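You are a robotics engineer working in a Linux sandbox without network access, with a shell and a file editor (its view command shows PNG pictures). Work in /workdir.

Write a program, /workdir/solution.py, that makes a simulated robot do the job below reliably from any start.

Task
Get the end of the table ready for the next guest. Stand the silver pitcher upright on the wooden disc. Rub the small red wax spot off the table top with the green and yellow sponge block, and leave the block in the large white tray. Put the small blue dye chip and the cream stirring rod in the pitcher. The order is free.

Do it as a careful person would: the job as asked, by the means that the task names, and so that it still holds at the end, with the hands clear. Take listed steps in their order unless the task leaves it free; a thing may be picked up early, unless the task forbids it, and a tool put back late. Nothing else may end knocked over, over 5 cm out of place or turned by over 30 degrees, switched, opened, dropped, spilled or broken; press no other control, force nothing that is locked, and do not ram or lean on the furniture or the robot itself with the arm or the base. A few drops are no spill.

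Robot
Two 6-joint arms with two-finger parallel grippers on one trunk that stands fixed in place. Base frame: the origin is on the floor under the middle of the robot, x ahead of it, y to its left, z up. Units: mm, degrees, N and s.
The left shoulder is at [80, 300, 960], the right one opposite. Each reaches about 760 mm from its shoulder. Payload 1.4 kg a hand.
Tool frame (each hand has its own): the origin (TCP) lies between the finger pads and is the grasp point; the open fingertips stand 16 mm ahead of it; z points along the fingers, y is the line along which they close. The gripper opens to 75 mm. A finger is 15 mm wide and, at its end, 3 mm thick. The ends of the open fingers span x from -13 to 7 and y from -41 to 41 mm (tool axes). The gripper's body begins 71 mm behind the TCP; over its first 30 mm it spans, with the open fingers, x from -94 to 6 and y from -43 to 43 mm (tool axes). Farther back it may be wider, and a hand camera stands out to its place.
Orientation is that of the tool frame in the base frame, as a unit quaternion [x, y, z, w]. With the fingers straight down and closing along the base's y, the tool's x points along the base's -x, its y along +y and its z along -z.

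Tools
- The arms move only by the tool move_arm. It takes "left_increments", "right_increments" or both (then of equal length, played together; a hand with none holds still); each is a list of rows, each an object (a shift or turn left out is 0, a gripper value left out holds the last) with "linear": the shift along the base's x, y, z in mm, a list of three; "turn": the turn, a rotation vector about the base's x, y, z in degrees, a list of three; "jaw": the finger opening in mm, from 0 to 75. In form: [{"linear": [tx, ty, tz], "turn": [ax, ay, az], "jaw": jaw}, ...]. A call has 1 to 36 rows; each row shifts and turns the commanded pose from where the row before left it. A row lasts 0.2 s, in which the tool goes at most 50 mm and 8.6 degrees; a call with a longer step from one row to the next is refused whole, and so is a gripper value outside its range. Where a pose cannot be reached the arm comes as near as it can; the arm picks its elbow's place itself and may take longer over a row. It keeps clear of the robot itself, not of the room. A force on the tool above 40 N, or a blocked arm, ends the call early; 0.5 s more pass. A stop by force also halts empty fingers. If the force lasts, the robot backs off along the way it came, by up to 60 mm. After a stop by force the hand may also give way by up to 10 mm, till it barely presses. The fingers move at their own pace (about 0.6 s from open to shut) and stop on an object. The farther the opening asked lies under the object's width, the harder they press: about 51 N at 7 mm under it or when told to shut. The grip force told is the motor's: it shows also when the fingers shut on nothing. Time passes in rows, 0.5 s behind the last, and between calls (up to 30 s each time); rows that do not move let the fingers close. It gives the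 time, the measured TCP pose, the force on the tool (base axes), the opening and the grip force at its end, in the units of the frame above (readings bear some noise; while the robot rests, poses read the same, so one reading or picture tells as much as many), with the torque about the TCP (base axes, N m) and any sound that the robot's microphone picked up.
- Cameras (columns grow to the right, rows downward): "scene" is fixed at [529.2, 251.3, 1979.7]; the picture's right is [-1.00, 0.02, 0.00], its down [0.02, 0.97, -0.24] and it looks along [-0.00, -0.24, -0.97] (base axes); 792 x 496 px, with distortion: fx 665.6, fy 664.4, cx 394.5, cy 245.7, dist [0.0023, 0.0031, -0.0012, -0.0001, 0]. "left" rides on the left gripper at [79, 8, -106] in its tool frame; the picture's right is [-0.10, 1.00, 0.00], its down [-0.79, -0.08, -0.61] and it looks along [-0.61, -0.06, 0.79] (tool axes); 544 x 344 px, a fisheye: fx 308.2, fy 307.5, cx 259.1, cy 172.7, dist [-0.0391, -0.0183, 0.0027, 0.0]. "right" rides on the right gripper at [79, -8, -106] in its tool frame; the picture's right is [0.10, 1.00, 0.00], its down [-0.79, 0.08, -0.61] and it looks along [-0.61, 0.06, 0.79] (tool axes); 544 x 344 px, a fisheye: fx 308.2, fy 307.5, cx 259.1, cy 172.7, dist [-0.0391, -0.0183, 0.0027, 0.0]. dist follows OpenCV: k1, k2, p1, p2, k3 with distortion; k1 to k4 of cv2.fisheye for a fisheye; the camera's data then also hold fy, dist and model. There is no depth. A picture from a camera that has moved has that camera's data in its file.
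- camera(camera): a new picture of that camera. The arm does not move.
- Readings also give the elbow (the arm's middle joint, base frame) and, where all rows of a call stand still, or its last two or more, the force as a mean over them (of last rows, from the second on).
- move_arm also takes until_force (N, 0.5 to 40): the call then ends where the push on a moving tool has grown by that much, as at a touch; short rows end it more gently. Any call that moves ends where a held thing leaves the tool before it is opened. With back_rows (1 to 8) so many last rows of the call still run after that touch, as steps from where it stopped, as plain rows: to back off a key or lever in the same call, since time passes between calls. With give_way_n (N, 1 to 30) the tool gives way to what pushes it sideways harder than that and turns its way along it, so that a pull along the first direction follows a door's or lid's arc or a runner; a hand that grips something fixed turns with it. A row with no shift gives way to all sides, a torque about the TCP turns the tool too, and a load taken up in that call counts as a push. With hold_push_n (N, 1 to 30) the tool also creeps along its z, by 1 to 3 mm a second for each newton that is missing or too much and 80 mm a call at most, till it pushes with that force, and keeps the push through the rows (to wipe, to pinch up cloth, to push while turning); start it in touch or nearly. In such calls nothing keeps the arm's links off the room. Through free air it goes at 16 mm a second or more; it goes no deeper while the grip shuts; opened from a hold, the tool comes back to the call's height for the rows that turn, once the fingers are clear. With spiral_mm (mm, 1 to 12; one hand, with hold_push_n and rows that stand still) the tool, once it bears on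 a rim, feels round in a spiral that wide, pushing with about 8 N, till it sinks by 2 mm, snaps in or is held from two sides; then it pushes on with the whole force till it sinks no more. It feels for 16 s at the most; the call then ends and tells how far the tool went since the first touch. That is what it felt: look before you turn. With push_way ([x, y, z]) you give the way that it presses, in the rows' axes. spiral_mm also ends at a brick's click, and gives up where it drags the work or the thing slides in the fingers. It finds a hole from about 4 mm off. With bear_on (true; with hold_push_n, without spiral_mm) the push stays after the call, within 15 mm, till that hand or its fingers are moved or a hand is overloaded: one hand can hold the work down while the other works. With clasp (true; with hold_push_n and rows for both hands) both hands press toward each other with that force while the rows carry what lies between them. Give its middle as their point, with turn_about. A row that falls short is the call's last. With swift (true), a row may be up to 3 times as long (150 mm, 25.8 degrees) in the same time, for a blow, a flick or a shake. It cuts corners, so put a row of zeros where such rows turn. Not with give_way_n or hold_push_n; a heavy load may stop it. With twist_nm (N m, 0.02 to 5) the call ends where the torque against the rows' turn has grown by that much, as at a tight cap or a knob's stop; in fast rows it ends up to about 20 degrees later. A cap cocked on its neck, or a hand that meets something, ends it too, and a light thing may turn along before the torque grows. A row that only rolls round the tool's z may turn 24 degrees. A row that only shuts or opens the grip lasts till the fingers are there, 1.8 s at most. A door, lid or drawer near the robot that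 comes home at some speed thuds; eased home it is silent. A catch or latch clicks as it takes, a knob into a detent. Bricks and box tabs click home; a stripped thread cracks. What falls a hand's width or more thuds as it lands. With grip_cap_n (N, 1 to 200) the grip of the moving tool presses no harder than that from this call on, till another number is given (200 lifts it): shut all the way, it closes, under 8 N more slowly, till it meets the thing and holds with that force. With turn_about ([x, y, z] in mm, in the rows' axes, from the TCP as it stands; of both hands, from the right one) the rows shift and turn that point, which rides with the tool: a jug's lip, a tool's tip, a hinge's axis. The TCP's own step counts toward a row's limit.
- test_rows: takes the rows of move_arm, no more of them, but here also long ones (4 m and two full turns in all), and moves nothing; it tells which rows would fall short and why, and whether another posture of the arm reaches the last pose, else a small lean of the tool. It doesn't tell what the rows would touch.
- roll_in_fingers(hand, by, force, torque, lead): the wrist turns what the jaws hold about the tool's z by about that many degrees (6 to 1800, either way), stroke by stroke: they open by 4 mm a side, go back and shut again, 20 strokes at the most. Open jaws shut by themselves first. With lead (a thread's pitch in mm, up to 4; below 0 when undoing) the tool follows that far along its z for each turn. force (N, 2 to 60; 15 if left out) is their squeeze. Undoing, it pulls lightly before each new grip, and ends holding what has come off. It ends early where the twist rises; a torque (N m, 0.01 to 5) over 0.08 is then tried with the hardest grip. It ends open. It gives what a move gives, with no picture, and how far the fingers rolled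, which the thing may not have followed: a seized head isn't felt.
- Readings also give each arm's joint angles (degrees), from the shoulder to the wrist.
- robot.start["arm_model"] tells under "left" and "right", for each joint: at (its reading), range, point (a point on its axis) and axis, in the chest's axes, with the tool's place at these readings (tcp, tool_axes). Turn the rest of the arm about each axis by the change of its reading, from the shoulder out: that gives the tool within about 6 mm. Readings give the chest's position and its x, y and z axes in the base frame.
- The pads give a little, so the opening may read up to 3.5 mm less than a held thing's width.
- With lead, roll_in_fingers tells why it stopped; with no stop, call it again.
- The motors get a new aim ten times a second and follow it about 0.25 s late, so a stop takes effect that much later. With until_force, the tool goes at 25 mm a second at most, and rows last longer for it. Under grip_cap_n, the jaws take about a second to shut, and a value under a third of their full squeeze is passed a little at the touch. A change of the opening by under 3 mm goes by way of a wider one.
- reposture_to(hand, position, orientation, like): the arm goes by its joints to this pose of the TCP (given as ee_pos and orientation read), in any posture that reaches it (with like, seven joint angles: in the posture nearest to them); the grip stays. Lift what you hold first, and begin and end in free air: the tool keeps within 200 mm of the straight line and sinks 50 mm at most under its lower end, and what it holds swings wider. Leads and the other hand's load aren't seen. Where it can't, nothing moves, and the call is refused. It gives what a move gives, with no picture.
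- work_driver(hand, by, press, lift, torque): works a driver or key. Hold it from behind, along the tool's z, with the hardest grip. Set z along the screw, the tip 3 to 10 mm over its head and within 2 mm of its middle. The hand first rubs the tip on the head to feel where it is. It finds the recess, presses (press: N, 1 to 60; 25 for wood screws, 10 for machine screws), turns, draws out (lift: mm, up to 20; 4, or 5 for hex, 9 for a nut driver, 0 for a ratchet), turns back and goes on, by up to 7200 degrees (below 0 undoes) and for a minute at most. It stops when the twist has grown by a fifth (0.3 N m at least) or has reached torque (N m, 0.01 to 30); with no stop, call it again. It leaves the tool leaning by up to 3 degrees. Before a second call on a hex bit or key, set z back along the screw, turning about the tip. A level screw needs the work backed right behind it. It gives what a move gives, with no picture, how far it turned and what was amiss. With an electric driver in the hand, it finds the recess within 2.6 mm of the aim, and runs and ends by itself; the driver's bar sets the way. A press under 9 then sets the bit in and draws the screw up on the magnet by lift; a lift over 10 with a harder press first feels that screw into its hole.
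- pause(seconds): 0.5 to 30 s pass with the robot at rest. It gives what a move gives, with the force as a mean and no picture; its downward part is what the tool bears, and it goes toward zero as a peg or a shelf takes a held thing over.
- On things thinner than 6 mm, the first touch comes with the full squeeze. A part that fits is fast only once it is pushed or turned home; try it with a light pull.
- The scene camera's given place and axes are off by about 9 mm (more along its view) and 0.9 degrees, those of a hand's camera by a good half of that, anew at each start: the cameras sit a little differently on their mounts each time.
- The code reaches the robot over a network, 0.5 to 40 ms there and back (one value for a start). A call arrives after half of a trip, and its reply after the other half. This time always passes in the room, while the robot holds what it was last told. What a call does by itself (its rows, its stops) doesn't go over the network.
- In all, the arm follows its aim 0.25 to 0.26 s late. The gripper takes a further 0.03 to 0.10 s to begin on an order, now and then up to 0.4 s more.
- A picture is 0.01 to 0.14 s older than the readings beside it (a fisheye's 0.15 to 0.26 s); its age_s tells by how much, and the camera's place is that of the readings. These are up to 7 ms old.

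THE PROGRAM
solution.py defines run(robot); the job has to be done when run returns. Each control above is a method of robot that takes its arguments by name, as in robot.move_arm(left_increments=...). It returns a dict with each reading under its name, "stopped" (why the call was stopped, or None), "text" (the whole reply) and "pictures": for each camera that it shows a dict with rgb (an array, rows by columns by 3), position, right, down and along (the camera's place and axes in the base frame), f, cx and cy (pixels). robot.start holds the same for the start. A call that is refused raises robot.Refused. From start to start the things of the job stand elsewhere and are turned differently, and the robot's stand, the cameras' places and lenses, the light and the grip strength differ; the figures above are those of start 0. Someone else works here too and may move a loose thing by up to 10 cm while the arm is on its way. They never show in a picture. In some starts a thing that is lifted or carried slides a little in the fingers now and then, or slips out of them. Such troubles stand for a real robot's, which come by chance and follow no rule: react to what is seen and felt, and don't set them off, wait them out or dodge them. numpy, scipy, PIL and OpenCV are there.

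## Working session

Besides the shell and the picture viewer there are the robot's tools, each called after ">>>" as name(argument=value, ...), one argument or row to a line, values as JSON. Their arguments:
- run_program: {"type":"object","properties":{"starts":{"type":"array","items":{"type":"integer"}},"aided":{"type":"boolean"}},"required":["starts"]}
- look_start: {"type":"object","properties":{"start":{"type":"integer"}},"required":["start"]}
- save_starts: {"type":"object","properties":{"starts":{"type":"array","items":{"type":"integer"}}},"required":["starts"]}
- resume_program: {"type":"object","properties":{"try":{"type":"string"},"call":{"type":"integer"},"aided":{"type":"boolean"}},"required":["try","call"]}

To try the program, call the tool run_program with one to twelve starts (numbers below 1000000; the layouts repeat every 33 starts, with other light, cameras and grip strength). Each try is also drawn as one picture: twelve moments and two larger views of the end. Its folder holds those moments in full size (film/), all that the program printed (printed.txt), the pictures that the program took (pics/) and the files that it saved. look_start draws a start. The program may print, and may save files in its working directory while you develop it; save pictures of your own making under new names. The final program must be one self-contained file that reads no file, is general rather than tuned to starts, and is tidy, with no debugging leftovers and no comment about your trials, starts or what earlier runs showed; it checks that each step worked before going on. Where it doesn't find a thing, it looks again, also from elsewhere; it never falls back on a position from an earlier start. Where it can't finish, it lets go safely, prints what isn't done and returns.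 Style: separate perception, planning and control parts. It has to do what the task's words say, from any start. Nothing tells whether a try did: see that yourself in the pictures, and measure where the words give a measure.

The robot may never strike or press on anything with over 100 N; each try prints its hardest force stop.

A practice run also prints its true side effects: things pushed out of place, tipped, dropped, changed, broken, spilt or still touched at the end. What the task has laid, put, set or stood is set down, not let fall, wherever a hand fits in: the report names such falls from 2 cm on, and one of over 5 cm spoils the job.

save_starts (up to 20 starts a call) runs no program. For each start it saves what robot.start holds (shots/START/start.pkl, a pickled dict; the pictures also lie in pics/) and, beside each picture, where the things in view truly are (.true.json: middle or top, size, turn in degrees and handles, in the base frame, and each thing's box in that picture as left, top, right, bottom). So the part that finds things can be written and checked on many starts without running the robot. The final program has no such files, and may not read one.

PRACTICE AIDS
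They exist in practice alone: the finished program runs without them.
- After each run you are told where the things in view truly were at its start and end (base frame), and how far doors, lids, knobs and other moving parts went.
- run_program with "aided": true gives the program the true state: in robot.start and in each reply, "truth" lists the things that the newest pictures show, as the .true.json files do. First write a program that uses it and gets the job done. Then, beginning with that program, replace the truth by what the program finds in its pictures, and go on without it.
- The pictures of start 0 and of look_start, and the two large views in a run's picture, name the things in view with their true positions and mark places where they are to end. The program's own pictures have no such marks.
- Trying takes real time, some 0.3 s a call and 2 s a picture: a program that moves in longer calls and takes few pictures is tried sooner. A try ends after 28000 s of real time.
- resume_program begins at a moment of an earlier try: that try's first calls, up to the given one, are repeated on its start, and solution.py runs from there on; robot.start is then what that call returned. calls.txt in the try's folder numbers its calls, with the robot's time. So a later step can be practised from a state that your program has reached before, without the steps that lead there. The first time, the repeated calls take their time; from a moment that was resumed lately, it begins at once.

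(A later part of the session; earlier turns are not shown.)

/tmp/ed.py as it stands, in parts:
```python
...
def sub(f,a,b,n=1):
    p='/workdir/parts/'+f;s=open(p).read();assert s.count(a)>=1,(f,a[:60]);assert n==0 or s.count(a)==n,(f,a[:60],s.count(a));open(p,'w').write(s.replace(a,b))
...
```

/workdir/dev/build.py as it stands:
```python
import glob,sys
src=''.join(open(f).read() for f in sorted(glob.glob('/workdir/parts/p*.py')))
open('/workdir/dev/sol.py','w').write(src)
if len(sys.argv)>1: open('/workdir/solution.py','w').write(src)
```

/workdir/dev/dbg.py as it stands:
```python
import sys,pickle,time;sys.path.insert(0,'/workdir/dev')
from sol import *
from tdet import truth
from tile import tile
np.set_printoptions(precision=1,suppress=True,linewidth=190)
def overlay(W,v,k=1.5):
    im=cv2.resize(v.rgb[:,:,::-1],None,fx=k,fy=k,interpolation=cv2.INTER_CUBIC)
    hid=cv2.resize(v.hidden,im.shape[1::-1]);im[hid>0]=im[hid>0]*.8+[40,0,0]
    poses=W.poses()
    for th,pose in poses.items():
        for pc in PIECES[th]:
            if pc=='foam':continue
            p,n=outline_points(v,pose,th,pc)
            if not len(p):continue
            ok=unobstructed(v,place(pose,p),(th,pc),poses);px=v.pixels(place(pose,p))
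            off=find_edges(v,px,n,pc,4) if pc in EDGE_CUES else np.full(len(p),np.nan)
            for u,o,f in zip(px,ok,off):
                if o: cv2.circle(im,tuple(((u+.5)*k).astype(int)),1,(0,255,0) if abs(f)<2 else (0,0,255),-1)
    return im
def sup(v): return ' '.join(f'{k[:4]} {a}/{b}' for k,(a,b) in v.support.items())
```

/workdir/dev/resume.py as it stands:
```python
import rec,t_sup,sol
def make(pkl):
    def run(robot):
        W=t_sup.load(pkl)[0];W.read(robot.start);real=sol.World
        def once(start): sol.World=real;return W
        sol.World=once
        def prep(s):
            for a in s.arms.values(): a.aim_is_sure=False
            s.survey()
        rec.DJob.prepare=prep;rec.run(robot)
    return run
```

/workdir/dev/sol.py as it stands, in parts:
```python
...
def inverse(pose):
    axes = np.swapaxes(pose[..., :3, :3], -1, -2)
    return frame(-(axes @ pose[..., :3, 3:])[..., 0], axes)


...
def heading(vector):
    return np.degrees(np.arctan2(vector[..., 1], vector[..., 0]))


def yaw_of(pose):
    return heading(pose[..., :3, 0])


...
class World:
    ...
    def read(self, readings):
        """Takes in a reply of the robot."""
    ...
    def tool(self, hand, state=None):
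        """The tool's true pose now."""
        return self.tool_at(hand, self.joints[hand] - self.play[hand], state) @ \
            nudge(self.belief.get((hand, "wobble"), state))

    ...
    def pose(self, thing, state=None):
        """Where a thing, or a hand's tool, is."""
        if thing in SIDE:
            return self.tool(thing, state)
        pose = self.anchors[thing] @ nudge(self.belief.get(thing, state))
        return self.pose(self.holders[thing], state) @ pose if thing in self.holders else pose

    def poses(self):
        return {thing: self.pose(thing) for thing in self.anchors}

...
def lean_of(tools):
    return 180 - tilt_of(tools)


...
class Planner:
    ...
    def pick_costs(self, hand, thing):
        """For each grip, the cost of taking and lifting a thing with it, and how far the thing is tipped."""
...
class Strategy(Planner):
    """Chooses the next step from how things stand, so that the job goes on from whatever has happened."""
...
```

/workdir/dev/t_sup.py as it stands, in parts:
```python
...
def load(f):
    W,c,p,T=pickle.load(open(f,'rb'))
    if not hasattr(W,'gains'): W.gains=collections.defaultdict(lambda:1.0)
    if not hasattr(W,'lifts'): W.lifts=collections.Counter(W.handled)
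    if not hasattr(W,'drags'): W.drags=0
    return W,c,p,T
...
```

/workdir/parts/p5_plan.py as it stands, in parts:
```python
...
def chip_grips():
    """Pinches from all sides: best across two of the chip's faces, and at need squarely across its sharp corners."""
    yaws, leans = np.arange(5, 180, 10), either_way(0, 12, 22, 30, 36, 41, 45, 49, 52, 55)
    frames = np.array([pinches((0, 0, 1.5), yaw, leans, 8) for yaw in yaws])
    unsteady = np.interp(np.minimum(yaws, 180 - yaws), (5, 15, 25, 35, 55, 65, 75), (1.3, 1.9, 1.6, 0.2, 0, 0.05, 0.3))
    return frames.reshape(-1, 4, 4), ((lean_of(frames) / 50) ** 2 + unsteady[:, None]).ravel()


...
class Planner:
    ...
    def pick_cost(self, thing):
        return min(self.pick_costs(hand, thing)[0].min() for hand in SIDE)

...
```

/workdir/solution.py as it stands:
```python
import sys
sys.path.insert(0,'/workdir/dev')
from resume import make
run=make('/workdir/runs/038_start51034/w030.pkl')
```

View /workdir/runs/040_start51034/film.png

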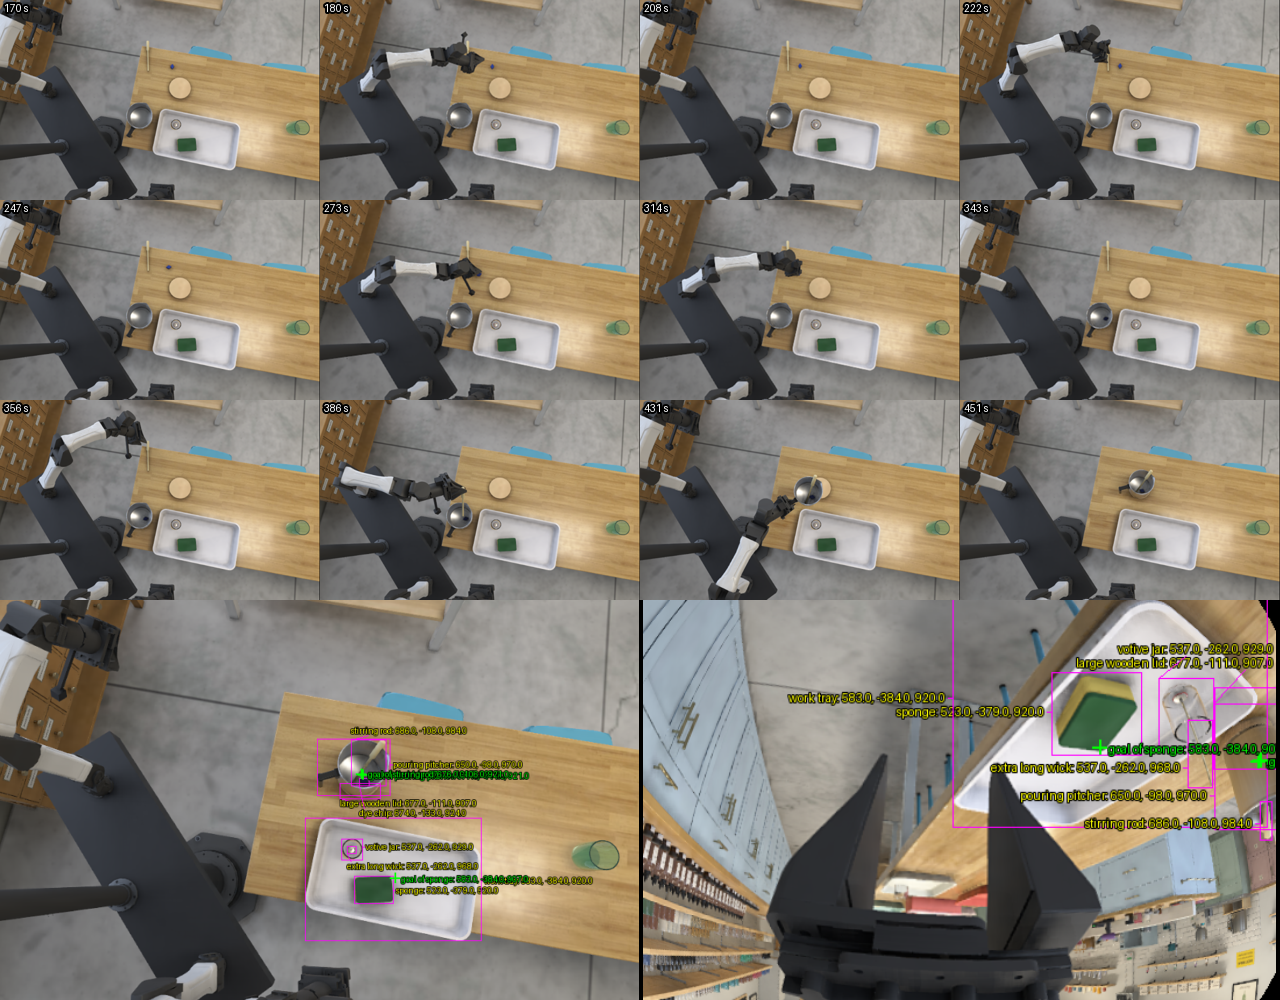

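```bash
cd /workdir/dev; cat rec.py | head -120; cat t_sup.py; ls ../runs/040_start51034 | head -30
```

```text
from dbg import *
import copy,traceback,glob,os
class Rec:
    """dev wrapper: records calls"""
    def __init__(s,r): s.r=r;s.start=r.start;s.Refused=r.Refused;s.log=[];s.job=None;s.truth=None;s.n=0;s.pic=None
    def move_arm(s,**k):
        rep=s.r.move_arm(**k);s.n+=1;h='left' if 'left_increments' in k else 'right';a=s.job.arms[h]
        s.log.append(dict(n=s.n,h=h,rows=len(k[h+'_increments']),first=k[h+'_increments'][0],last=k[h+'_increments'][-1]=={},aim=a.aim.copy(),wanted=a.wanted.copy(),lead=a.lead.copy(),trim=a.trim.copy(),lt=None if a.load_trim is None else a.load_trim.copy(),force=a.force.copy(),lever=a.lever.copy(),held=s.job.world.held(h),rep={x:v for x,v in rep.items() if x not in('pictures','truth')}))
        extra=[l for l in rep['text'].split('\n') if l and ('out of reach' in l or not l.startswith(('clock','left','right','chest','stops so far','stopped in')))]
        if extra or rep['stopped']: s.job.say(f'   #{s.n} NOTE',rep['stopped'],' / '.join(extra)[:200])
        return rep
    def camera(s,**k):
        rep=s.r.camera(**k);s.n+=1;s.truth=rep.get('truth');s.pic=rep['pictures'][k['camera']];return rep
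    def __getattr__(s,n): return getattr(s.r,n)
CAP=850
KEY=dict(pitcher='pitcher',disc='lid',tray='tray',chip='chip',rod='rod',sponge='sponge',jar='jar')
MID=dict(pitcher=(27.5,0,56),disc=(0,0,7),tray=(0,0,20),chip=(0,0,6),rod=(0,0,7),sponge=(0,0,16),jar=(0,0,25))
def errs(R,W,names=None):
    o=[]
    for th in names or KEY:
        for t in R.truth or []:
            if KEY[th] in t['name'] and th in W.anchors and not (th=='chip' and W.holders.get(th)=='pitcher'):
                e=place(W.pose(th),np.array([MID[th]],float))[0]-t['centre'];o.append(f"{th[:3]}({e[0]:.0f},{e[1]:.0f},{e[2]:.0f})"+(f"tilt {tilt_of(W.pose(th)):.0f}/{t.get('tilt')}" if th in W.holders and th in('pitcher','sponge') else ''))
    return ' '.join(o)
def d(t): 
    return f"{t.thing}>{'DRAG>'*t.dragged}{'wax>'*(len(t.stations)>1)}{t.stations[-1].base} {t.cost:.1f}"+(f" {t.hand[0]}/{lean_of(t.grip):.0f}"+(f'+{t.tip}' if t.tip else '')+('H' if t.thing=='pitcher' and np.hypot(*t.grip[:2,3])>85 else '') if t.hand else '')
class DJob(Job):
    def __init__(s,robot):
        R=Rec(robot);R.job=s;super().__init__(R);s.k=0;s.hist=[];s.brief=[];s.last={};s.free=set()
    def say(s,*a):
        t=' '.join(map(str,a));print(t);s.brief.append(t)
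    def view(s,c):
        v=super().view(c);s.k+=1;W=copy.copy(s.world);W.readings={k:x for k,x in W.readings.items() if k not in('pictures','truth')}
        pickle.dump((W,c,s.robot.pic,s.robot.truth),open(f'w{s.k:03d}.pkl','wb'))
        for t in s.robot.truth or []:
            n=t['name'];p=np.array(t['centre'])
            if n in s.last and np.linalg.norm(p-s.last[n])>4 and n not in s.free and not any(KEY.get(x,x) in n for x in s.moving): s.say(f'   !! {n} moved',s.last[n],'->',p,f'before look {s.k}')
            s.last[n]=p;s.free.discard(n)
        for n in s.last:
            if any(KEY.get(x,x) in n for x in list(s.moving)+[k for k,h in s.world.holders.items() if h=='pitcher']): s.free.add(n)
        return v
    moving=()
    def look(s,c):
        v=super().look(c);W=s.world;cv2.imwrite(f'o{s.k:03d}_{c}.jpg',overlay(W,v));print(f'  {s.k} #{s.robot.n} t{W.readings["clock"]:.0f}',c,sup(v),'|',errs(s.robot,W))
        for th,h in W.holders.items():
            if h in SIDE: print('     held',th,W.opening(h),W.readings[h+'_finger_force'],W.belief.get(th))
        return v
    def attempt(s,t):
        if s.world.readings['clock']>CAP: raise Trouble('time cap')
        s.say(f'STEP #{s.robot.n} t{s.world.readings["clock"]:.0f}',d(t));s.load=s.planner().load(t.thing);s.moving=[];super().attempt(t);W=s.world
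        s.say('   after:',errs(s.robot,W),'inside',W.seen_inside,'wax',None if W.wax is None else len(W.wax),'offdisc %.0f'%flat_distance(W.pose('pitcher'),W.pose('disc')) if t.stations[-1].base=='disc' and 'pitcher' in W.anchors else '')
    def approach(s,t):
        super().approach(t);s.moving=s.load+(['wick'] if t.thing=='tray' else []);tgt=s.world.pose(t.thing)@t.grip;print('     grip err',(inverse(tgt)@s.world.tool(t.hand))[:3,3],'%.1f'%gap_between(tgt,s.world.tool(t.hand))[1],'force',s.world.force(t.hand))
    def notice_moves(s,h,t):
        r=super().notice_moves(h,t)
        if r[0] or r[1]: s.say('   NOTICED',t,r,'look',s.k,errs(s.robot,s.world))
        return r
    def recover(s,h):
        s.say('   RECOVER',f'#{s.robot.n}',sys.exc_info()[1]);super().recover(h)
def run(robot):
    import sol,builtins
    J=DJob(robot);sol.Job=lambda r:J;out=open('full.txt','w',buffering=1);real=sys.stdout;sys.stdout=out
    try: sol.run(robot)
    except Exception: J.say(traceback.format_exc()[-700:])
    finally:
        sys.stdout=real;out.close();pickle.dump(J.robot.log,open('log.pkl','wb'))
        print('\n'.join(l for l in J.brief if not l.startswith('   after')));print(open('full.txt').read().split('\n')[-2], 't=%.0f'%J.world.readings['clock'],'cpu %.0f'%time.process_time())
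from dbg import *
import glob,collections,sol
from rec import KEY,MID
def load(f):
    W,c,p,T=pickle.load(open(f,'rb'))
    if not hasattr(W,'gains'): W.gains=collections.defaultdict(lambda:1.0)
    if not hasattr(W,'lifts'): W.lifts=collections.Counter(W.handled)
    if not hasattr(W,'drags'): W.drags=0
    return W,c,p,T
if __name__=='__main__':
  fs=sorted(glob.glob('/workdir/runs/01[23]*/w*.pkl'))[::9]
  for dl,dw,lip in eval(sys.argv[1]):
    PIECES['tray']['tray']=np.vstack([ring(TRAY_LENGTH+dl,TRAY_WIDTH+dw,30,40),ring(TRAY_LENGTH+dl,TRAY_WIDTH+dw,30,40-lip),ring(TRAY_LENGTH-34,TRAY_WIDTH-34,15,1)])
    tot=collections.defaultdict(lambda:np.zeros(2))
    for f in fs:
        W,c,p,T=load(f)
        if 'tray' not in W.anchors or 'tray' in W.holders: continue
        v=W.view(c,p);W.belief.loosen('tray',(3,3,0,0,0,.3));W.fit_things(v,[t for t in W.anchors if W.is_tracked(t)])
        tot[c=='scene']+=v.support.get('tray',(0,0))
    print(dl,dw,lip,{k:round(a/b,3) for k,(a,b) in tot.items()},flush=True)
calls.txt
film
film.png
full.txt
log.pkl
o001_scene.jpg
o002_left.jpg
o003_scene.jpg
o004_left.jpg
o005_scene.jpg
o006_scene.jpg
o007_left.jpg
o008_scene.jpg
o009_left.jpg
o010_scene.jpg
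o011_scene.jpg
o012_left.jpg
o013_scene.jpg
o014_left.jpg
o015_scene.jpg
o016_scene.jpg
o017_left.jpg
o018_scene.jpg
o019_left.jpg
o020_scene.jpg
o021_left.jpg
o022_scene.jpg
o023_left.jpg
o024_scene.jpg
o025_left.jpg
```

```bash
cd /workdir/dev; cat > b3.py <<'EOF'
from t_sup import *
from rec import d
for k in (6,11,16):
    W,c,p,T=load(f'/workdir/runs/040_start51034/w{k+1:03d}.pkl')
    P=Strategy(W)
    cs,_=P.pick_costs('left','chip');g=GRIPS['chip'][0]
    print(k,[t for t in T if 'chip' in t['name']][0]['centre'],yaw_of(P.poses['chip']))
    for i in np.argsort(cs)[:5]: print('   ',cs[i].round(2),'yaw',heading(g[i,:3,1]).round()%180,'lean',lean_of(g[i]).round())
EOF
python3 b3.py; python3 - <<'EOF'
import cv2,numpy as np
a=[cv2.imread(f'/workdir/runs/040_start51034/{n}.jpg') for n in ('o009_left','o019_left')]
cv2.imwrite('/workdir/view/t.png',np.hstack(a))
EOF
```

```text
6 [661.0, 59.0, 906.0] 50.94644505572789
    2.64 yaw 175.0 lean 49.0
    2.82 yaw 35.0 lean 45.0
    2.9 yaw 175.0 lean 52.0
    3.0 yaw 5.0 lean 45.0
    3.12 yaw 175.0 lean 55.0
11 [698.0, 25.0, 906.0] 152.13432475994304
    inf yaw 5.0 lean 55.0
    inf yaw 5.0 lean 52.0
    inf yaw 5.0 lean 49.0
    inf yaw 5.0 lean 45.0
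    inf yaw 5.0 lean 41.0
16 [628.0, 20.0, 906.0] 166.42351004959775
    1.05 yaw 65.0 lean 45.0
    1.08 yaw 55.0 lean 45.0
    1.58 yaw 75.0 lean 45.0
    1.63 yaw 85.0 lean 45.0
    1.65 yaw 75.0 lean 41.0
```

View /workdir/view/t.png

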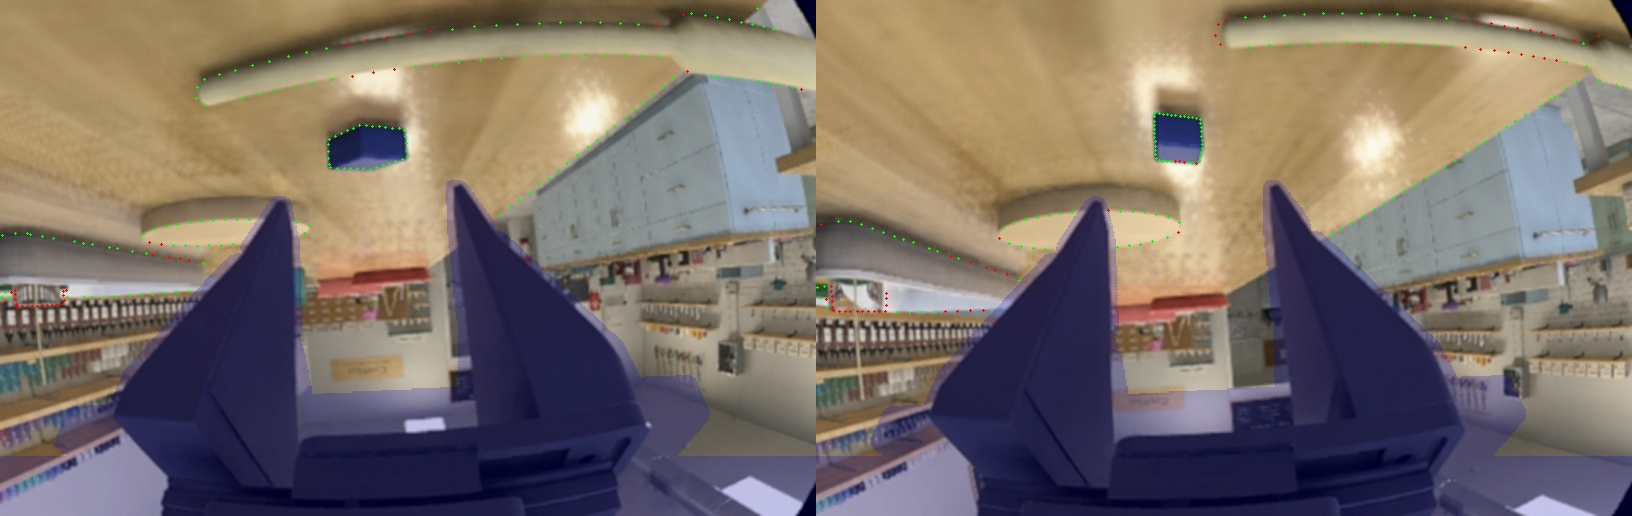

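```bash
cd /workdir/dev; cat > b4.py <<'EOF'
from t_sup import *
import re,os
rows=[]
for r in sorted(glob.glob('/workdir/runs/0[234]*_start*')):
    if not os.path.exists(r+'/full.txt') or not os.path.exists(r+'/log.pkl'): continue
    if int(r.split('/')[-1][:3])<24: continue
    L=open(r+'/full.txt').read().split('\n')
    log=pickle.load(open(r+'/log.pkl','rb'))
    for i,l in enumerate(L):
        if l.startswith('STEP') and 'chip>pitcher' in l:
            k=None;res=None;err=None
            for m in L[i+1:]:
                if m.startswith('STEP'): break
                g=re.match(r'  (\d+) #(\d+) ',m)
                if g and err is None: k=int(g[1]);n=int(g[2])
                if 'grip err' in m and err is None: err=m.split('force')[0].strip()
                if 'held chip' in m and res is None: res=m.split()[2]
                if 'grip missed' in m and res is None: res='MISS'
                if 'slipped' in m and 'RECOVER' in m: res=str(res)+' SLIP'
            if err is None or not os.path.exists(f'{r}/w{k:03d}.pkl'): continue
            try: W,c,p,T=load(f'{r}/w{k:03d}.pkl')
            except Exception as e: continue
            h='left' if ' l/' in l else 'right'
            g=inverse(W.pose('chip'))@W.tool(h);y=heading(g[:3,1])%180;y=min(y,180-y)
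            rows.append((round(y),r.split('/')[-1],int(r.split('start')[-1])%33,l.split()[-2:],res,err))
for x in sorted(rows):
    if x[0]<42 or 'MISS' in str(x[4]): print(*x)
print(len(rows))
EOF
python3 b4.py
```

```text
4 037_start51022 4 ['2.5', 'l/52'] 30.5 grip err [0.5 0.1 1.9] 0.1
6 036_start50011 16 ['2.8', 'l/45'] 30.6 grip err [-1.6  0.2 -0.2] 0.4
6 036_start51001 16 ['2.7', 'l/45'] 30.6 grip err [-1.4  1.   0.3] 0.4
6 040_start51034 16 ['2.8', 'l/49'] MISS grip err [-1.5  0.1  0.1] 0.5
15 028_start42013 4 ['2.9', 'l/49'] 29.6 grip err [-0.4  0.3 -0.9] 0.4
15 029_start42025 16 ['3.2', 'l/45'] 29.6 grip err [-1.1  0.2 -0.6] 0.4
16 032_start42058 16 ['3.2', 'l/45'] 29.0 grip err [-1.3  0.9 -0.6] 0.5
16 034_start50011 16 ['3.4', 'l/45'] MISS grip err [-1.2 -0.1 -1.5] 0.3
25 032_start42046 4 ['4.3', 'l/45+10'] MISS grip err [-0.6 -0.3 -1.2] 0.0
34 029_start42028 19 ['1.4', 'r/45'] 17.1 grip err [-0.4 -1.   0.5] 0.1
35 024_start40029 0 ['0.5', 'l/22'] 16.9 grip err [ 2.3 -0.3  2.3] 0.4
35 026_start41000 14 ['0.7', 'l/30'] 17.3 grip err [-1.2 -0.5  0.7] 0.3
35 028_start42016 7 ['1.4', 'l/36'] 17.4 grip err [-1.2 -0.1 -1.2] 0.2
35 029_start42032 23 ['1.1', 'r/41'] 17.5 grip err [ 0.6  0.6 -1.3] 0.2
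35 032_start42046 4 ['9.5', 'r/49'] 17.1 grip err [-0.  -1.  -0.7] 0.0
35 036_start51008 23 ['1.1', 'r/41'] 17.3 grip err [ 0.5  0.9 -0.2] 0.3
35 038_start51025 7 ['1.4', 'l/36'] 17.8 grip err [-1.1  0.1 -0.5] 0.3
35 038_start51032 14 ['0.8', 'l/30'] 17.6 grip err [-0.3  0.5  1.1] 0.1
35 038_start51033 15 ['0.9', 'l/30'] 17.3 grip err [ 1.  -0.4 -0.9] 0.1
111
```

```bash
cd /workdir/dev; sed -n 640,790p ../parts/p5_plan.py; cat t_str.py
```

```text
# ======================================================================================
# Planning: the order of the steps
# ======================================================================================

ON_DISC = 22.0
MOST_FAILURES, MOST_RUBBINGS, MOST_SLIDES, MOST_DRAGS = 6, 5, 6, 4


def cheapest(*transfers):
    return min(transfers, key=lambda transfer: transfer.cost)


class Strategy(Planner):
    """Chooses the next step from how things stand, so that the job goes on from whatever has happened."""

    def is_in_pitcher(self, thing):
        return self.world.holders.get(thing) == "pitcher"

    def pitcher_is_on_disc(self):
        return self.knows("pitcher", "disc") and flat_distance(self.poses["pitcher"], self.poses["disc"]) < ON_DISC

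    def sponge_is_in_tray(self):
        return self.is_in_tray("sponge") and \
            in_tray(self.poses["tray"], place(self.poses["sponge"], PIECES["sponge"]["foam"]), TRAY_SLOPE / 2).all()

    def undone(self):
        world = self.world
        done = {"the wax spot is not seen to be gone": world.wax is not None and not world.has_wax(),
                "the sponge is not in the tray": self.sponge_is_in_tray(),
                "the chip is not seen in the pitcher": self.is_in_pitcher("chip") and "chip" in world.seen_inside,
                "the rod is not seen in the pitcher": self.is_in_pitcher("rod") and "rod" in world.seen_inside,
                "the pitcher is not on the disc": self.pitcher_is_on_disc(),
                "the tray is not back in its place": not self.tray_is_away()}
        return [text for text, is_done in done.items() if not is_done]

    def may_take(self, thing):
        return self.knows(thing) and sum(failure.thing == thing for failure in self.failures) < MOST_FAILURES and \
            (thing != "tray" or self.world.slides < MOST_SLIDES)

    def wiping(self):
        """The wax's station, for as long as wax is seen and rubbing may still help."""
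        world = self.world
        due = world.has_wax() and not world.rubbed_unseen and world.rubbings < MOST_RUBBINGS
        return [self.wax_station()] if due else []

    def next_step(self):
        """The first kind of step that is easy; the harder they all are, the more roundabout kinds are weighed."""
        kinds = [self.sponge_to_tray, self.wipe_only, self.tray_back, self.chip_nearer, self.pitcher_step,
                 self.tray_nearer, self.make_room]
        steps = []
        for limit, count in ((2.2, 6), (3.2, 6), (5.5, 6), (np.inf, 7)):
            for number, kind in enumerate(kinds[:count]):
                if number == len(steps):
                    steps.append(kind())
                if steps[number].cost < limit:
                    return steps[number]
        return NO_TRANSFER

    def sponge_to_tray(self):
        if not (self.may_take("sponge") and self.knows("tray")) or self.sponge_is_in_tray() and not self.wiping():
            return NO_TRANSFER
        return self.transfer("sponge", *self.wiping(), self.tray_station())

    def wipe_only(self):
        if not (self.may_take("sponge") and self.wiping()):
            return NO_TRANSFER
        step = self.transfer("sponge", *self.wiping(), self.aside_station("sponge"))
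        return self.own_cost(step)

    def own_cost(self, transfer):
        """A transfer without the share of its cost that stands for later steps."""
        if not transfer.hand:
            return transfer
        return transfer._replace(cost=transfer.cost - transfer.stations[-1].costs[transfer.choices[-1]])

    def tray_back(self, last=False):
        """Slides the tray back once it is no longer needed near, or as the last thing to be done."""
        needed = self.is_in_tray("pitcher") or not self.sponge_is_in_tray() or self.wiping()
        if not (self.tray_is_away() and self.may_take("tray")) or needed and not last:
            return NO_TRANSFER
        step = self.transfer("tray", self.home_station())
        return step if step.hand and self.after(step).tray_offset() < self.tray_offset() - 8 else NO_TRANSFER

    def chip_nearer(self):
        """Drags the chip from a place where it is hard to take; where that helps, it counts as easy."""
        if not self.may_take("chip") or self.is_in_pitcher("chip") or self.is_in_tray("chip") or \
                self.world.drags >= MOST_DRAGS or self.pick_cost("chip") < 4.5:
            return NO_TRANSFER
        step = self.dragging()
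        helps = step.hand and max(step.cost, self.after(step).pick_cost("chip")) < self.pick_cost("chip") - 1
        return step._replace(cost=0) if helps else NO_TRANSFER

    def pitcher_step(self):
        """Fills the pitcher where it is, takes it to the disc to be filled there, or takes it to a place between."""
        if not (self.may_take("pitcher") and self.knows("disc")):
            return NO_TRANSFER
        fillings = [thing for thing in ("chip", "rod")
                    if self.may_take(thing) and not self.is_in_pitcher(thing) and np.isfinite(self.pick_cost(thing))]
        on_disc = self.pitcher_is_on_disc()
        if on_disc and not fillings:
            return NO_TRANSFER
        plans = []
        direct = NO_TRANSFER if on_disc else self.transfer("pitcher", self.disc_station())
        if direct.hand:
            plans.append((direct.cost + self.after(direct).filling_cost(fillings), direct))
        steps = [step for step in map(self.filling, fillings) if step.hand]
        if steps or on_disc:
            later = 0 if on_disc else min(direct.cost, self.pick_cost("pitcher") + 2 * EXTRA_STEP)
            here = sum(step.cost for step in steps) + HOPELESS * (len(fillings) - len(steps))
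            plans.append((here + later + 0.2, steps[0] if steps else NO_TRANSFER))
        detour = EXTRA_STEP * (1 + on_disc + max(self.world.lifts["pitcher"] - 2, 0) ** 2)
        if min([total for total, _ in plans], default=np.inf) > self.pick_cost("pitcher") + detour + 0.8:
            staging = self.transfer("pitcher", self.staging_station(fillings))
            plans.append((staging.cost + detour, self.own_cost(staging)))
        total, step = min(plans, key=lambda plan: plan[0], default=(np.inf, NO_TRANSFER))
        return step if np.isfinite(total) else NO_TRANSFER

    def tray_nearer(self):
        """Draws the tray nearer, to get the pitcher out of it or the sponge into it, but not over wax."""
        def left_over(planner):
            if for_pitcher:
                return planner.pick_cost("pitcher")
            return planner.onward_costs("sponge")[self.nearer_hand("tray")].min()

        for_pitcher = self.is_in_tray("pitcher")
        if not self.may_take("tray") or not for_pitcher and (self.sponge_is_in_tray() or not self.may_take("sponge")):
            return NO_TRANSFER
        if self.wipe_only().cost < 7:
            return NO_TRANSFER
        step = self.transfer("tray", self.pull_station(lambda planner: 1.5 * left_over(planner)))
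        if not step.hand or left_over(self.after(step)) > left_over(self) - 1:
            return NO_TRANSFER
        return step._replace(cost=max(self.own_cost(step).cost, left_over(self.after(step)), 0 if for_pitcher else 2.5))

    def make_room(self):
        """Sets a small thing aside, or lays it down turned, if that lets the job go on."""
        best = NO_TRANSFER
        for thing in ("sponge", "chip", "rod"):
            if self.may_take(thing) and not self.is_in_pitcher(thing) and not self.is_in_tray(thing):
                step = self.own_cost(self.transfer(thing, self.aside_station(thing)))
                if step.cost < best.cost:
                    there = self.after(step)
                    then = cheapest(there.sponge_to_tray(), there.tray_back(), there.pitcher_step(),
                                    there.tray_nearer())
                    best = cheapest(best, step._replace(cost=max(step.cost, then.cost + 1)))
        return best
from off import *
from t_plan import d
def sim(W,n=14):
    W.spot=W.wax=np.array([[96.,-48,0]]);W.seen_inside={'chip','rod'};W.tray_home=inverse(W.pose('table'))@W.pose('tray');o=[];hist=[W.poses()]
    for i in range(n):
        S=Strategy(W)
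        if not S.undone(): break
        t=S.next_step()
        if not t.hand: o.append('STUCK '+str(S.undone()));break
        st=t.stations[-1];g=S.poses[st.base]@st.goals[t.choices[-1]]
        o.append(f"{t.thing[:3]}>{'wax>'*(len(t.stations)>1)}{st.base[:3]} {d(t)}"+(f"z{st.goals[t.choices[0]][2,3]:.0f}" if st.of_tool else '')+(f" {flat_distance(g,S.poses['tray']):.0f}mm" if t.thing=='tray' else ''))
        if len(t.stations)>1: W.wax=W.wax[:0]
        if st.base=='pitcher': W.put(t.thing,g if t.thing=='rod' else S.poses['pitcher'],resting(1,1),'pitcher')
        else:
            A=S.after(t)
            if t.thing=='tray': o[-1]+=f' miss{tray_gap(A.poses["tray"],S.poses["table"]@st.entries[t.choices[0]]):.0f}';W.slides+=1
            for k in S.load(t.thing):
                if k not in W.holders: W.put(k,A.poses[k],resting(1,1))
        hist.append(W.poses())
    else: o.append('LOOP')
    return o,hist
if __name__=='__main__':
  for s in eval(sys.argv[1]):
    t0=time.process_time();o,_=sim(world(s))
    print(s,' | '.join(o),f'{time.process_time()-t0:.0f}s',flush=True)
```

```bash
cd /workdir/dev; cp -r ../parts ../parts_v9; nproc; cat > /tmp/e.py <<'EOF'
import sys; sys.path.insert(0,'/workdir/dev')
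from ed import *
sub('p5_plan.py','(1.3, 1.9, 1.6, 0.2, 0, 0.05, 0.3)','(3.3, 3.9, 3.6, 0.2, 0, 0.05, 0.3)')
sub('p5_plan.py','self.pick_cost("chip") < 4.5','self.pick_cost("chip") < 3.6')
EOF
python3 /tmp/e.py; python3 build.py; sed -i 's/f"{t.thing\[:3\]}>{/f"{t.thing[:3]}>{"DRAG"*t.dragged}{/; s/{"DRAG"\*t.dragged}/{'"'"'DRAG'"'"'*t.dragged}/' t_str.py; (python3 t_str.py "[4,16,37,202,214,235,247,268,280]" > /tmp/s1.txt 2>&1 &  python3 t_str.py "[s for s in range(0,33) if s not in (4,16)]" > /tmp/s2.txt 2>&1; wait); cut -c1-330 /tmp/s1.txt; grep -c . /tmp/s2.txt; grep "DRAG\|STUCK\|LOOP" /tmp/s2.txt | cut -c1-330
```

```text
2
Still running in the background as job /tmp/bash_jobs.1000/b99ae6905e74 (pid 7813).
```

```bash
cut -c1-330 /tmp/s1.txt; grep -c . /tmp/s2.txt; grep "DRAG\|STUCK\|LOOP" /tmp/s2.txt | cut -c1-330; awk '{print $1,$NF}' /tmp/s2.txt | tr '\n' ';'
```

```text
4 spo>wax>tra 2.1r/45 | chi>DRAGtab 0.0l/45 | tra>tab 0.3r/27 100mm miss2 | pit>tab 0.4r/48+10 | tra>tab 0.2r/27 100mm miss3 | chi>pit 1.1l/41z61 | rod>pit 2.6l/38 | pit>dis 0.1l/68H 26s
16 spo>wax>tra 0.4r/20 | chi>DRAGtab 0.0r/50 | pit>tab 0.3r/48+10 | chi>pit 0.7r/41z61 | rod>pit 2.8l/38 | pit>dis 0.0r/62H 18s
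37 spo>wax>tra 2.1r/45 | chi>DRAGtab 0.0l/45 | tra>tab 0.3r/27 100mm miss2 | pit>tab 0.4r/48+10 | tra>tab 0.2r/27 100mm miss3 | chi>pit 1.1l/41z61 | rod>pit 2.6l/38 | pit>dis 0.1l/68H 22s
202 spo>wax>tra 2.1r/45 | chi>DRAGtab 0.0l/45 | tra>tab 0.3r/27 100mm miss2 | pit>tab 0.4r/48+10 | tra>tab 0.2r/27 100mm miss3 | chi>pit 1.1l/41z61 | rod>pit 2.6l/38 | pit>dis 0.1l/68H 25s
214 spo>wax>tra 0.4r/20 | chi>DRAGtab 0.0r/50 | pit>tab 0.3r/48+10 | chi>pit 0.7r/41z61 | rod>pit 2.8l/38 | pit>dis 0.0r/62H 18s
235 spo>wax>tra 2.1r/45 | chi>DRAGtab 0.0l/45 | tra>tab 0.3r/27 100mm miss2 | pit>tab 0.4r/48+10 | tra>tab 0.2r/27 100mm miss3 | chi>pit 1.1l/41z61 | rod>pit 2.6l/38 | pit>dis 0.1l/68H 24s
247 spo>wax>tra 0.4r/20 | chi>DRAGtab 0.0r/50 | pit>tab 0.3r/48+10 | chi>pit 0.7r/41z61 | rod>pit 2.8l/38 | pit>dis 0.0r/62H 21s
268 spo>wax>tra 2.1r/45 | chi>DRAGtab 0.0l/45 | tra>tab 0.3r/27 100mm miss2 | pit>tab 0.4r/48+10 | tra>tab 0.2r/27 100mm miss3 | chi>pit 1.1l/41z61 | rod>pit 2.6l/38 | pit>dis 0.1l/68H 27s
280 spo>wax>tra 0.4r/20 | chi>DRAGtab 0.0r/50 | pit>tab 0.3r/48+10 | chi>pit 0.7r/41z61 | rod>pit 2.8l/38 | pit>dis 0.0r/62H 21s
18
0 13s;1 23s;2 26s;3 10s;5 11s;6 22s;7 77s;8 56s;9 30s;10 30s;11 14s;12 35s;13 43s;14 27s;15 38s;17 35s;18 29s;19 31s;
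```

```bash
cd /workdir; kill -- -$(cat /tmp/bash_jobs.1000/b99ae6905e74/pid); cp dev/wrapper.py solution.py; cat solution.py; python3 -c "print([s%33 for s in (51088,51100,51121,51133,51154,51166)])"
```

```text
import sys
sys.path.insert(0,'/workdir/dev')
from rec import run
[4, 16, 4, 16, 4, 16]
```

>>> run_program(
  starts=[51088,51100,51121,51133,51154,51166],
  aided=true,
)

```text
start 51088: the program ran to its end; ended at 429 s after 231 calls; force stops 0; side effects: none; picture: runs/041_start51088/film.png
truly, at the start (base frame, mm): pouring pitcher middle [770.0, -347.0, 960.0], turned -43.0 degrees; large wooden lid middle [781.0, 19.0, 907.0], turned -128.0 degrees; sponge middle [404.0, -230.0, 916.0]; work tray middle [653.0, -380.0, 920.0], turned -53.0 degrees; dye chip middle [671.0, 84.0, 906.0], turned -137.0 degrees; stirring rod middle [640.0, 149.0, 907.0], turned 135.0 degrees; votive jar middle [527.0, -412.0, 929.0], turned -53.0 degrees; extra long wick middle [527.0, -412.0, 968.0], turned -53.0 degrees
truly, at the end (base frame, mm): pouring pitcher middle [749.0, 26.0, 970.0], turned 163.0 degrees; large wooden lid middle [781.0, 19.0, 907.0], turned -128.0 degrees; sponge middle [607.0, -359.0, 920.0]; work tray middle [646.0, -382.0, 920.0], turned -53.0 degrees; dye chip middle [795.0, 27.0, 924.0], turned 15.0 degrees; stirring rod middle [770.0, 24.0, 984.0], turned 114.0 degrees; extra long wick middle [520.0, -414.0, 968.0], turned -53.0 degrees; votive jar middle [520.0, -414.0, 929.0], turned -53.0 degrees
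STEP #14 t29 sponge>wax>tray 2.1 r/45
STEP #49 t101 chip>DRAG>table 0.0 l/45
STEP #65 t131 tray>table 0.3 r/23
STEP #81 t165 pitcher>table 1.0 r/54+10
STEP #114 t226 tray>table 0.2 r/23
STEP #132 t256 chip>pitcher 1.4 l/52
STEP #165 t320 rod>pitcher 1.6 l/38
STEP #200 t380 pitcher>disc 0.1 l/68H
The job is done. t=429 cpu 77

start 51100: the program ran to its end; ended at 365 s after 202 calls; force stops 0; side effects: none; picture: runs/041_start51100/film.png
truly, at the start (base frame, mm): pouring pitcher middle [627.0, -497.0, 960.0], turned -127.0 degrees; large wooden lid middle [677.0, -111.0, 907.0], turned 41.0 degrees; sponge middle [340.0, -194.0, 916.0]; work tray middle [581.0, -385.0, 920.0], turned -137.0 degrees; dye chip middle [637.0, 28.0, 906.0], turned 69.0 degrees; stirring rod middle [640.0, 149.0, 907.0], turned 135.0 degrees; extra long wick middle [536.0, -263.0, 968.0], turned -137.0 degrees; votive jar middle [536.0, -263.0, 929.0], turned -137.0 degrees
truly, at the end (base frame, mm): pouring pitcher middle [653.0, -99.0, 970.0], turned 161.0 degrees; large wooden lid middle [677.0, -111.0, 907.0], turned 41.0 degrees; sponge middle [525.0, -379.0, 920.0]; work tray middle [583.0, -384.0, 920.0], turned -137.0 degrees; dye chip middle [686.0, -129.0, 924.0], turned 63.0 degrees; stirring rod middle [687.0, -107.0, 984.0], turned -19.0 degrees; extra long wick middle [537.0, -263.0, 968.0], turned -137.0 degrees; votive jar middle [537.0, -263.0, 929.0], turned -137.0 degrees
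STEP #14 t27 sponge>wax>tray 0.4 r/20
STEP #50 t96 chip>DRAG>table 0.0 r/50
STEP #65 t128 pitcher>table 0.4 r/48+10
STEP #93 t182 chip>pitcher 1.1 l/45
STEP #129 t244 rod>pitcher 1.0 l/38
STEP #166 t308 pitcher>disc 0.0 r/55H
The job is done. t=365 cpu 59

start 51121: the program ran to its end; ended at 413 s after 226 calls; force stops 0; side effects: none; picture: runs/041_start51121/film.png
truly, at the start (base frame, mm): pouring pitcher middle [770.0, -347.0, 960.0], turned -43.0 degrees; large wooden lid middle [781.0, 19.0, 907.0], turned -128.0 degrees; sponge middle [404.0, -230.0, 916.0]; work tray middle [653.0, -380.0, 920.0], turned -53.0 degrees; dye chip middle [671.0, 84.0, 906.0], turned -137.0 degrees; stirring rod middle [640.0, 149.0, 907.0], turned 135.0 degrees; votive jar middle [527.0, -412.0, 929.0], turned -53.0 degrees; extra long wick middle [527.0, -412.0, 968.0], turned -53.0 degrees
truly, at the end (base frame, mm): pouring pitcher middle [753.0, 31.0, 970.0], turned 151.0 degrees; large wooden lid middle [781.0, 19.0, 907.0], turned -128.0 degrees; sponge middle [610.0, -358.0, 920.0]; work tray middle [647.0, -382.0, 920.0], turned -53.0 degrees; dye chip middle [794.0, 32.0, 924.0], turned -102.0 degrees; stirring rod middle [779.0, 27.0, 984.0], turned -154.0 degrees; extra long wick middle [521.0, -414.0, 968.0], turned -53.0 degrees; votive jar middle [521.0, -414.0, 929.0], turned -53.0 degrees
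STEP #14 t29 sponge>wax>tray 2.1 r/45
STEP #49 t101 tray>table 0.4 r/23
STEP #67 t137 pitcher>table 0.9 r/48+10
STEP #103 t200 tray>table 0.2 r/23
STEP #119 t226 chip>pitcher 3.2 l/45+10
STEP #158 t298 rod>pitcher 2.2 l/38
STEP #194 t364 pitcher>disc 0.1 l/68H
The job is done. t=413 cpu 71

start 51133: the program ran to its end; ended at 361 s after 195 calls; force stops 0; side effects: none; picture: runs/041_start51133/film.png
truly, at the start (base frame, mm): pouring pitcher middle [627.0, -497.0, 960.0], turned -127.0 degrees; large wooden lid middle [677.0, -111.0, 907.0], turned 41.0 degrees; sponge middle [340.0, -194.0, 916.0]; work tray middle [581.0, -385.0, 920.0], turned -137.0 degrees; dye chip middle [637.0, 28.0, 906.0], turned 69.0 degrees; stirring rod middle [640.0, 149.0, 907.0], turned 135.0 degrees; extra long wick middle [536.0, -263.0, 968.0], turned -137.0 degrees; votive jar middle [536.0, -263.0, 929.0], turned -137.0 degrees
truly, at the end (base frame, mm): pouring pitcher middle [652.0, -100.0, 970.0], turned 159.0 degrees; large wooden lid middle [677.0, -111.0, 907.0], turned 41.0 degrees; sponge middle [522.0, -381.0, 920.0]; work tray middle [581.0, -385.0, 920.0], turned -137.0 degrees; dye chip middle [666.0, -135.0, 924.0], turned 30.0 degrees; stirring rod middle [686.0, -113.0, 984.0], turned -21.0 degrees; extra long wick middle [536.0, -263.0, 968.0], turned -137.0 degrees; votive jar middle [536.0, -263.0, 929.0], turned -137.0 degrees
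STEP #14 t28 sponge>wax>tray 0.4 r/20
STEP #50 t97 chip>DRAG>table 0.0 r/50
STEP #66 t130 pitcher>table 0.3 r/48+10
STEP #94 t186 chip>pitcher 1.0 l/41
STEP #128 t251 rod>pitcher 1.8 l/38
STEP #166 t316 pitcher>disc 0.0 r/62H
The job is done. t=361 cpu 62

start 51154: the program ran to its end; ended at 385 s after 200 calls; force stops 0; side effects: none; picture: runs/041_start51154/film.png
truly, at the start (base frame, mm): pouring pitcher middle [770.0, -347.0, 960.0], turned -43.0 degrees; large wooden lid middle [781.0, 19.0, 907.0], turned -128.0 degrees; sponge middle [404.0, -230.0, 916.0]; work tray middle [653.0, -380.0, 920.0], turned -53.0 degrees; dye chip middle [671.0, 84.0, 906.0], turned -137.0 degrees; stirring rod middle [640.0, 149.0, 907.0], turned 135.0 degrees; votive jar middle [527.0, -412.0, 929.0], turned -53.0 degrees; extra long wick middle [527.0, -412.0, 968.0], turned -53.0 degrees
truly, at the end (base frame, mm): pouring pitcher middle [750.0, 29.0, 970.0], turned 164.0 degrees; large wooden lid middle [781.0, 19.0, 907.0], turned -128.0 degrees; sponge middle [610.0, -360.0, 920.0]; work tray middle [646.0, -383.0, 920.0], turned -53.0 degrees; dye chip middle [790.0, 44.0, 924.0], turned -112.0 degrees; stirring rod middle [775.0, 31.0, 985.0], turned 138.0 degrees; extra long wick middle [520.0, -414.0, 968.0], turned -53.0 degrees; votive jar middle [520.0, -414.0, 929.0], turned -53.0 degrees
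STEP #14 t29 sponge>wax>tray 2.1 r/45
STEP #48 t99 tray>table 0.3 r/23
STEP #64 t133 pitcher>table 0.8 r/48+10
STEP #89 t182 tray>table 0.2 r/23
STEP #105 t208 chip>pitcher 3.7 l/45+10
STEP #135 t271 rod>pitcher 2.5 l/38
STEP #168 t333 pitcher>disc 0.1 l/68H
The job is done. t=385 cpu 72

start 51166: the program ran to its end; ended at 364 s after 196 calls; force stops 0; side effects: none; picture: runs/041_start51166/film.png
truly, at the start (base frame, mm): pouring pitcher middle [627.0, -497.0, 960.0], turned -127.0 degrees; large wooden lid middle [677.0, -111.0, 907.0], turned 41.0 degrees; sponge middle [340.0, -194.0, 916.0]; work tray middle [581.0, -385.0, 920.0], turned -137.0 degrees; dye chip middle [637.0, 28.0, 906.0], turned 69.0 degrees; stirring rod middle [640.0, 149.0, 907.0], turned 135.0 degrees; extra long wick middle [536.0, -263.0, 968.0], turned -137.0 degrees; votive jar middle [536.0, -263.0, 929.0], turned -137.0 degrees
truly, at the end (base frame, mm): pouring pitcher middle [651.0, -103.0, 970.0], turned 164.0 degrees; large wooden lid middle [677.0, -111.0, 907.0], turned 41.0 degrees; sponge middle [529.0, -378.0, 920.0]; work tray middle [588.0, -382.0, 920.0], turned -135.0 degrees; dye chip middle [690.0, -137.0, 924.0], turned 74.0 degrees; stirring rod middle [686.0, -112.0, 984.0], turned -15.0 degrees; extra long wick middle [539.0, -261.0, 968.0], turned -135.0 degrees; votive jar middle [539.0, -261.0, 929.0], turned -135.0 degrees
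STEP #14 t28 sponge>wax>tray 0.4 r/20
STEP #50 t97 chip>DRAG>table 0.0 r/50
STEP #67 t131 pitcher>table 0.6 r/48+10
   !! sponge moved [ 523. -379.  920.] -> [ 529. -378.  920.] before look 27
   !! work tray moved [ 581. -385.  920.] -> [ 588. -382.  920.] before look 27
STEP #98 t191 chip>pitcher 1.0 l/41
STEP #129 t253 rod>pitcher 1.9 l/38
STEP #165 t316 pitcher>disc 0.0 r/55H
The job is done. t=364 cpu 60
```

```bash
cd /workdir; python3 dev/build.py x; python3 dev/lint.py; rm -rf parts_v9; cp -r parts parts_v9; cp solution.py dev/final_v9.py; wc -l solution.py; awk 'length>120' solution.py | wc -l; grep -n -i "debug\|todo\|trial\|earlier\|open(\|pickle\|truth\|print(\|start [0-9]\|layout\|sleep" solution.py; sed -n 1,110p solution.py
```

```text
unused []
dups set()
attrs never read set()
2953 solution.py
0
2574:        print(f"In {doing}: {trouble}.")
2618:            print(f"With the {step.thing}: {trouble}.")
2953:    print("Not done: " + "; ".join(undone) + "." if undone else "The job is done.")
"""Gets the end of the table ready for the next guest.

The wax spot is rubbed off with the sponge, the sponge is left in the tray, the dye chip and the
stirring rod go into the pitcher, and the pitcher is stood on the wooden disc.

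Parts: geometry, perception, planning, control, and the job itself.  Units are mm, degrees and N.
"""
import copy
import itertools
from collections import Counter, namedtuple
from contextlib import contextmanager

import cv2
import numpy as np
from scipy.spatial import ConvexHull
from scipy.spatial.transform import Rotation

# ======================================================================================
# Geometry: frames, the arms and the shapes of the things
# ======================================================================================

UP = np.array([0.0, 0.0, 1.0])
SIDE = {"left": 1, "right": -1}


def turn(axis, degrees):
    """Rotation matrices about the x, y or z axis (0, 1, 2); degrees may be an array."""
    angle = np.radians(np.asarray(degrees, float))
    i, j = (axis + 1) % 3, (axis + 2) % 3
    matrix = np.zeros(angle.shape + (3, 3))
    matrix[..., axis, axis] = 1
    matrix[..., i, i] = matrix[..., j, j] = np.cos(angle)
    matrix[..., j, i] = np.sin(angle)
    matrix[..., i, j] = -np.sin(angle)
    return matrix


def frame(position=(0, 0, 0), axes=None):
    """Homogeneous frames from positions and rotation matrices."""
    position = np.asarray(position, float)
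    axes = np.eye(3) if axes is None else np.asarray(axes, float)
    result = np.zeros(np.broadcast_shapes(position.shape[:-1], axes.shape[:-2]) + (4, 4))
    result[..., :3, :3], result[..., :3, 3], result[..., 3, 3] = axes, position, 1
    return result


def inverse(pose):
    axes = np.swapaxes(pose[..., :3, :3], -1, -2)
    return frame(-(axes @ pose[..., :3, 3:])[..., 0], axes)


def place(pose, points):
    """Points given in a frame, expressed in its parent."""
    return points @ np.swapaxes(pose[..., :3, :3], -1, -2) + pose[..., None, :3, 3]


def shifted(pose, shift):
    result = np.array(pose, float)
    result[..., :3, 3] += shift
    return result


def standing(x, y, z, yaw=0.0):
    """The frame of an upright thing."""
    return frame(np.stack(np.broadcast_arrays(x, y, z), -1), turn(2, yaw))


def heading(vector):
    return np.degrees(np.arctan2(vector[..., 1], vector[..., 0]))


def yaw_of(pose):
    return heading(pose[..., :3, 0])


def wrap(degrees):
    return (degrees + 180) % 360 - 180


def unit(vector):
    return vector / (np.linalg.norm(vector, axis=-1, keepdims=True) + 1e-12)


def dot(a, b):
    return (a * b).sum(-1, keepdims=True)


def from_rotvec(degrees):
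    return Rotation.from_rotvec(degrees, degrees=True).as_matrix()


def to_rotvec(axes):
    return Rotation.from_matrix(axes).as_rotvec(degrees=True)


def gap_between(a, b):
    """How far apart two frames are: (mm, degrees)."""
    trace = np.einsum("...ij,...ij", a[..., :3, :3], b[..., :3, :3])
    return (np.linalg.norm(a[..., :3, 3] - b[..., :3, 3], axis=-1),
            np.degrees(np.arccos(np.clip((trace - 1) / 2, -1, 1))))


def between(a, b, shares):
    """Frames on the straight way from one frame to another."""
    shares = np.asarray(shares, float)[:, None]
    return frame(a[:3, 3] + shares * (b - a)[:3, 3],
                 from_rotvec(shares * to_rotvec(b[:3, :3] @ a[:3, :3].T)) @ a[:3, :3])


def tilt_of(pose):
```

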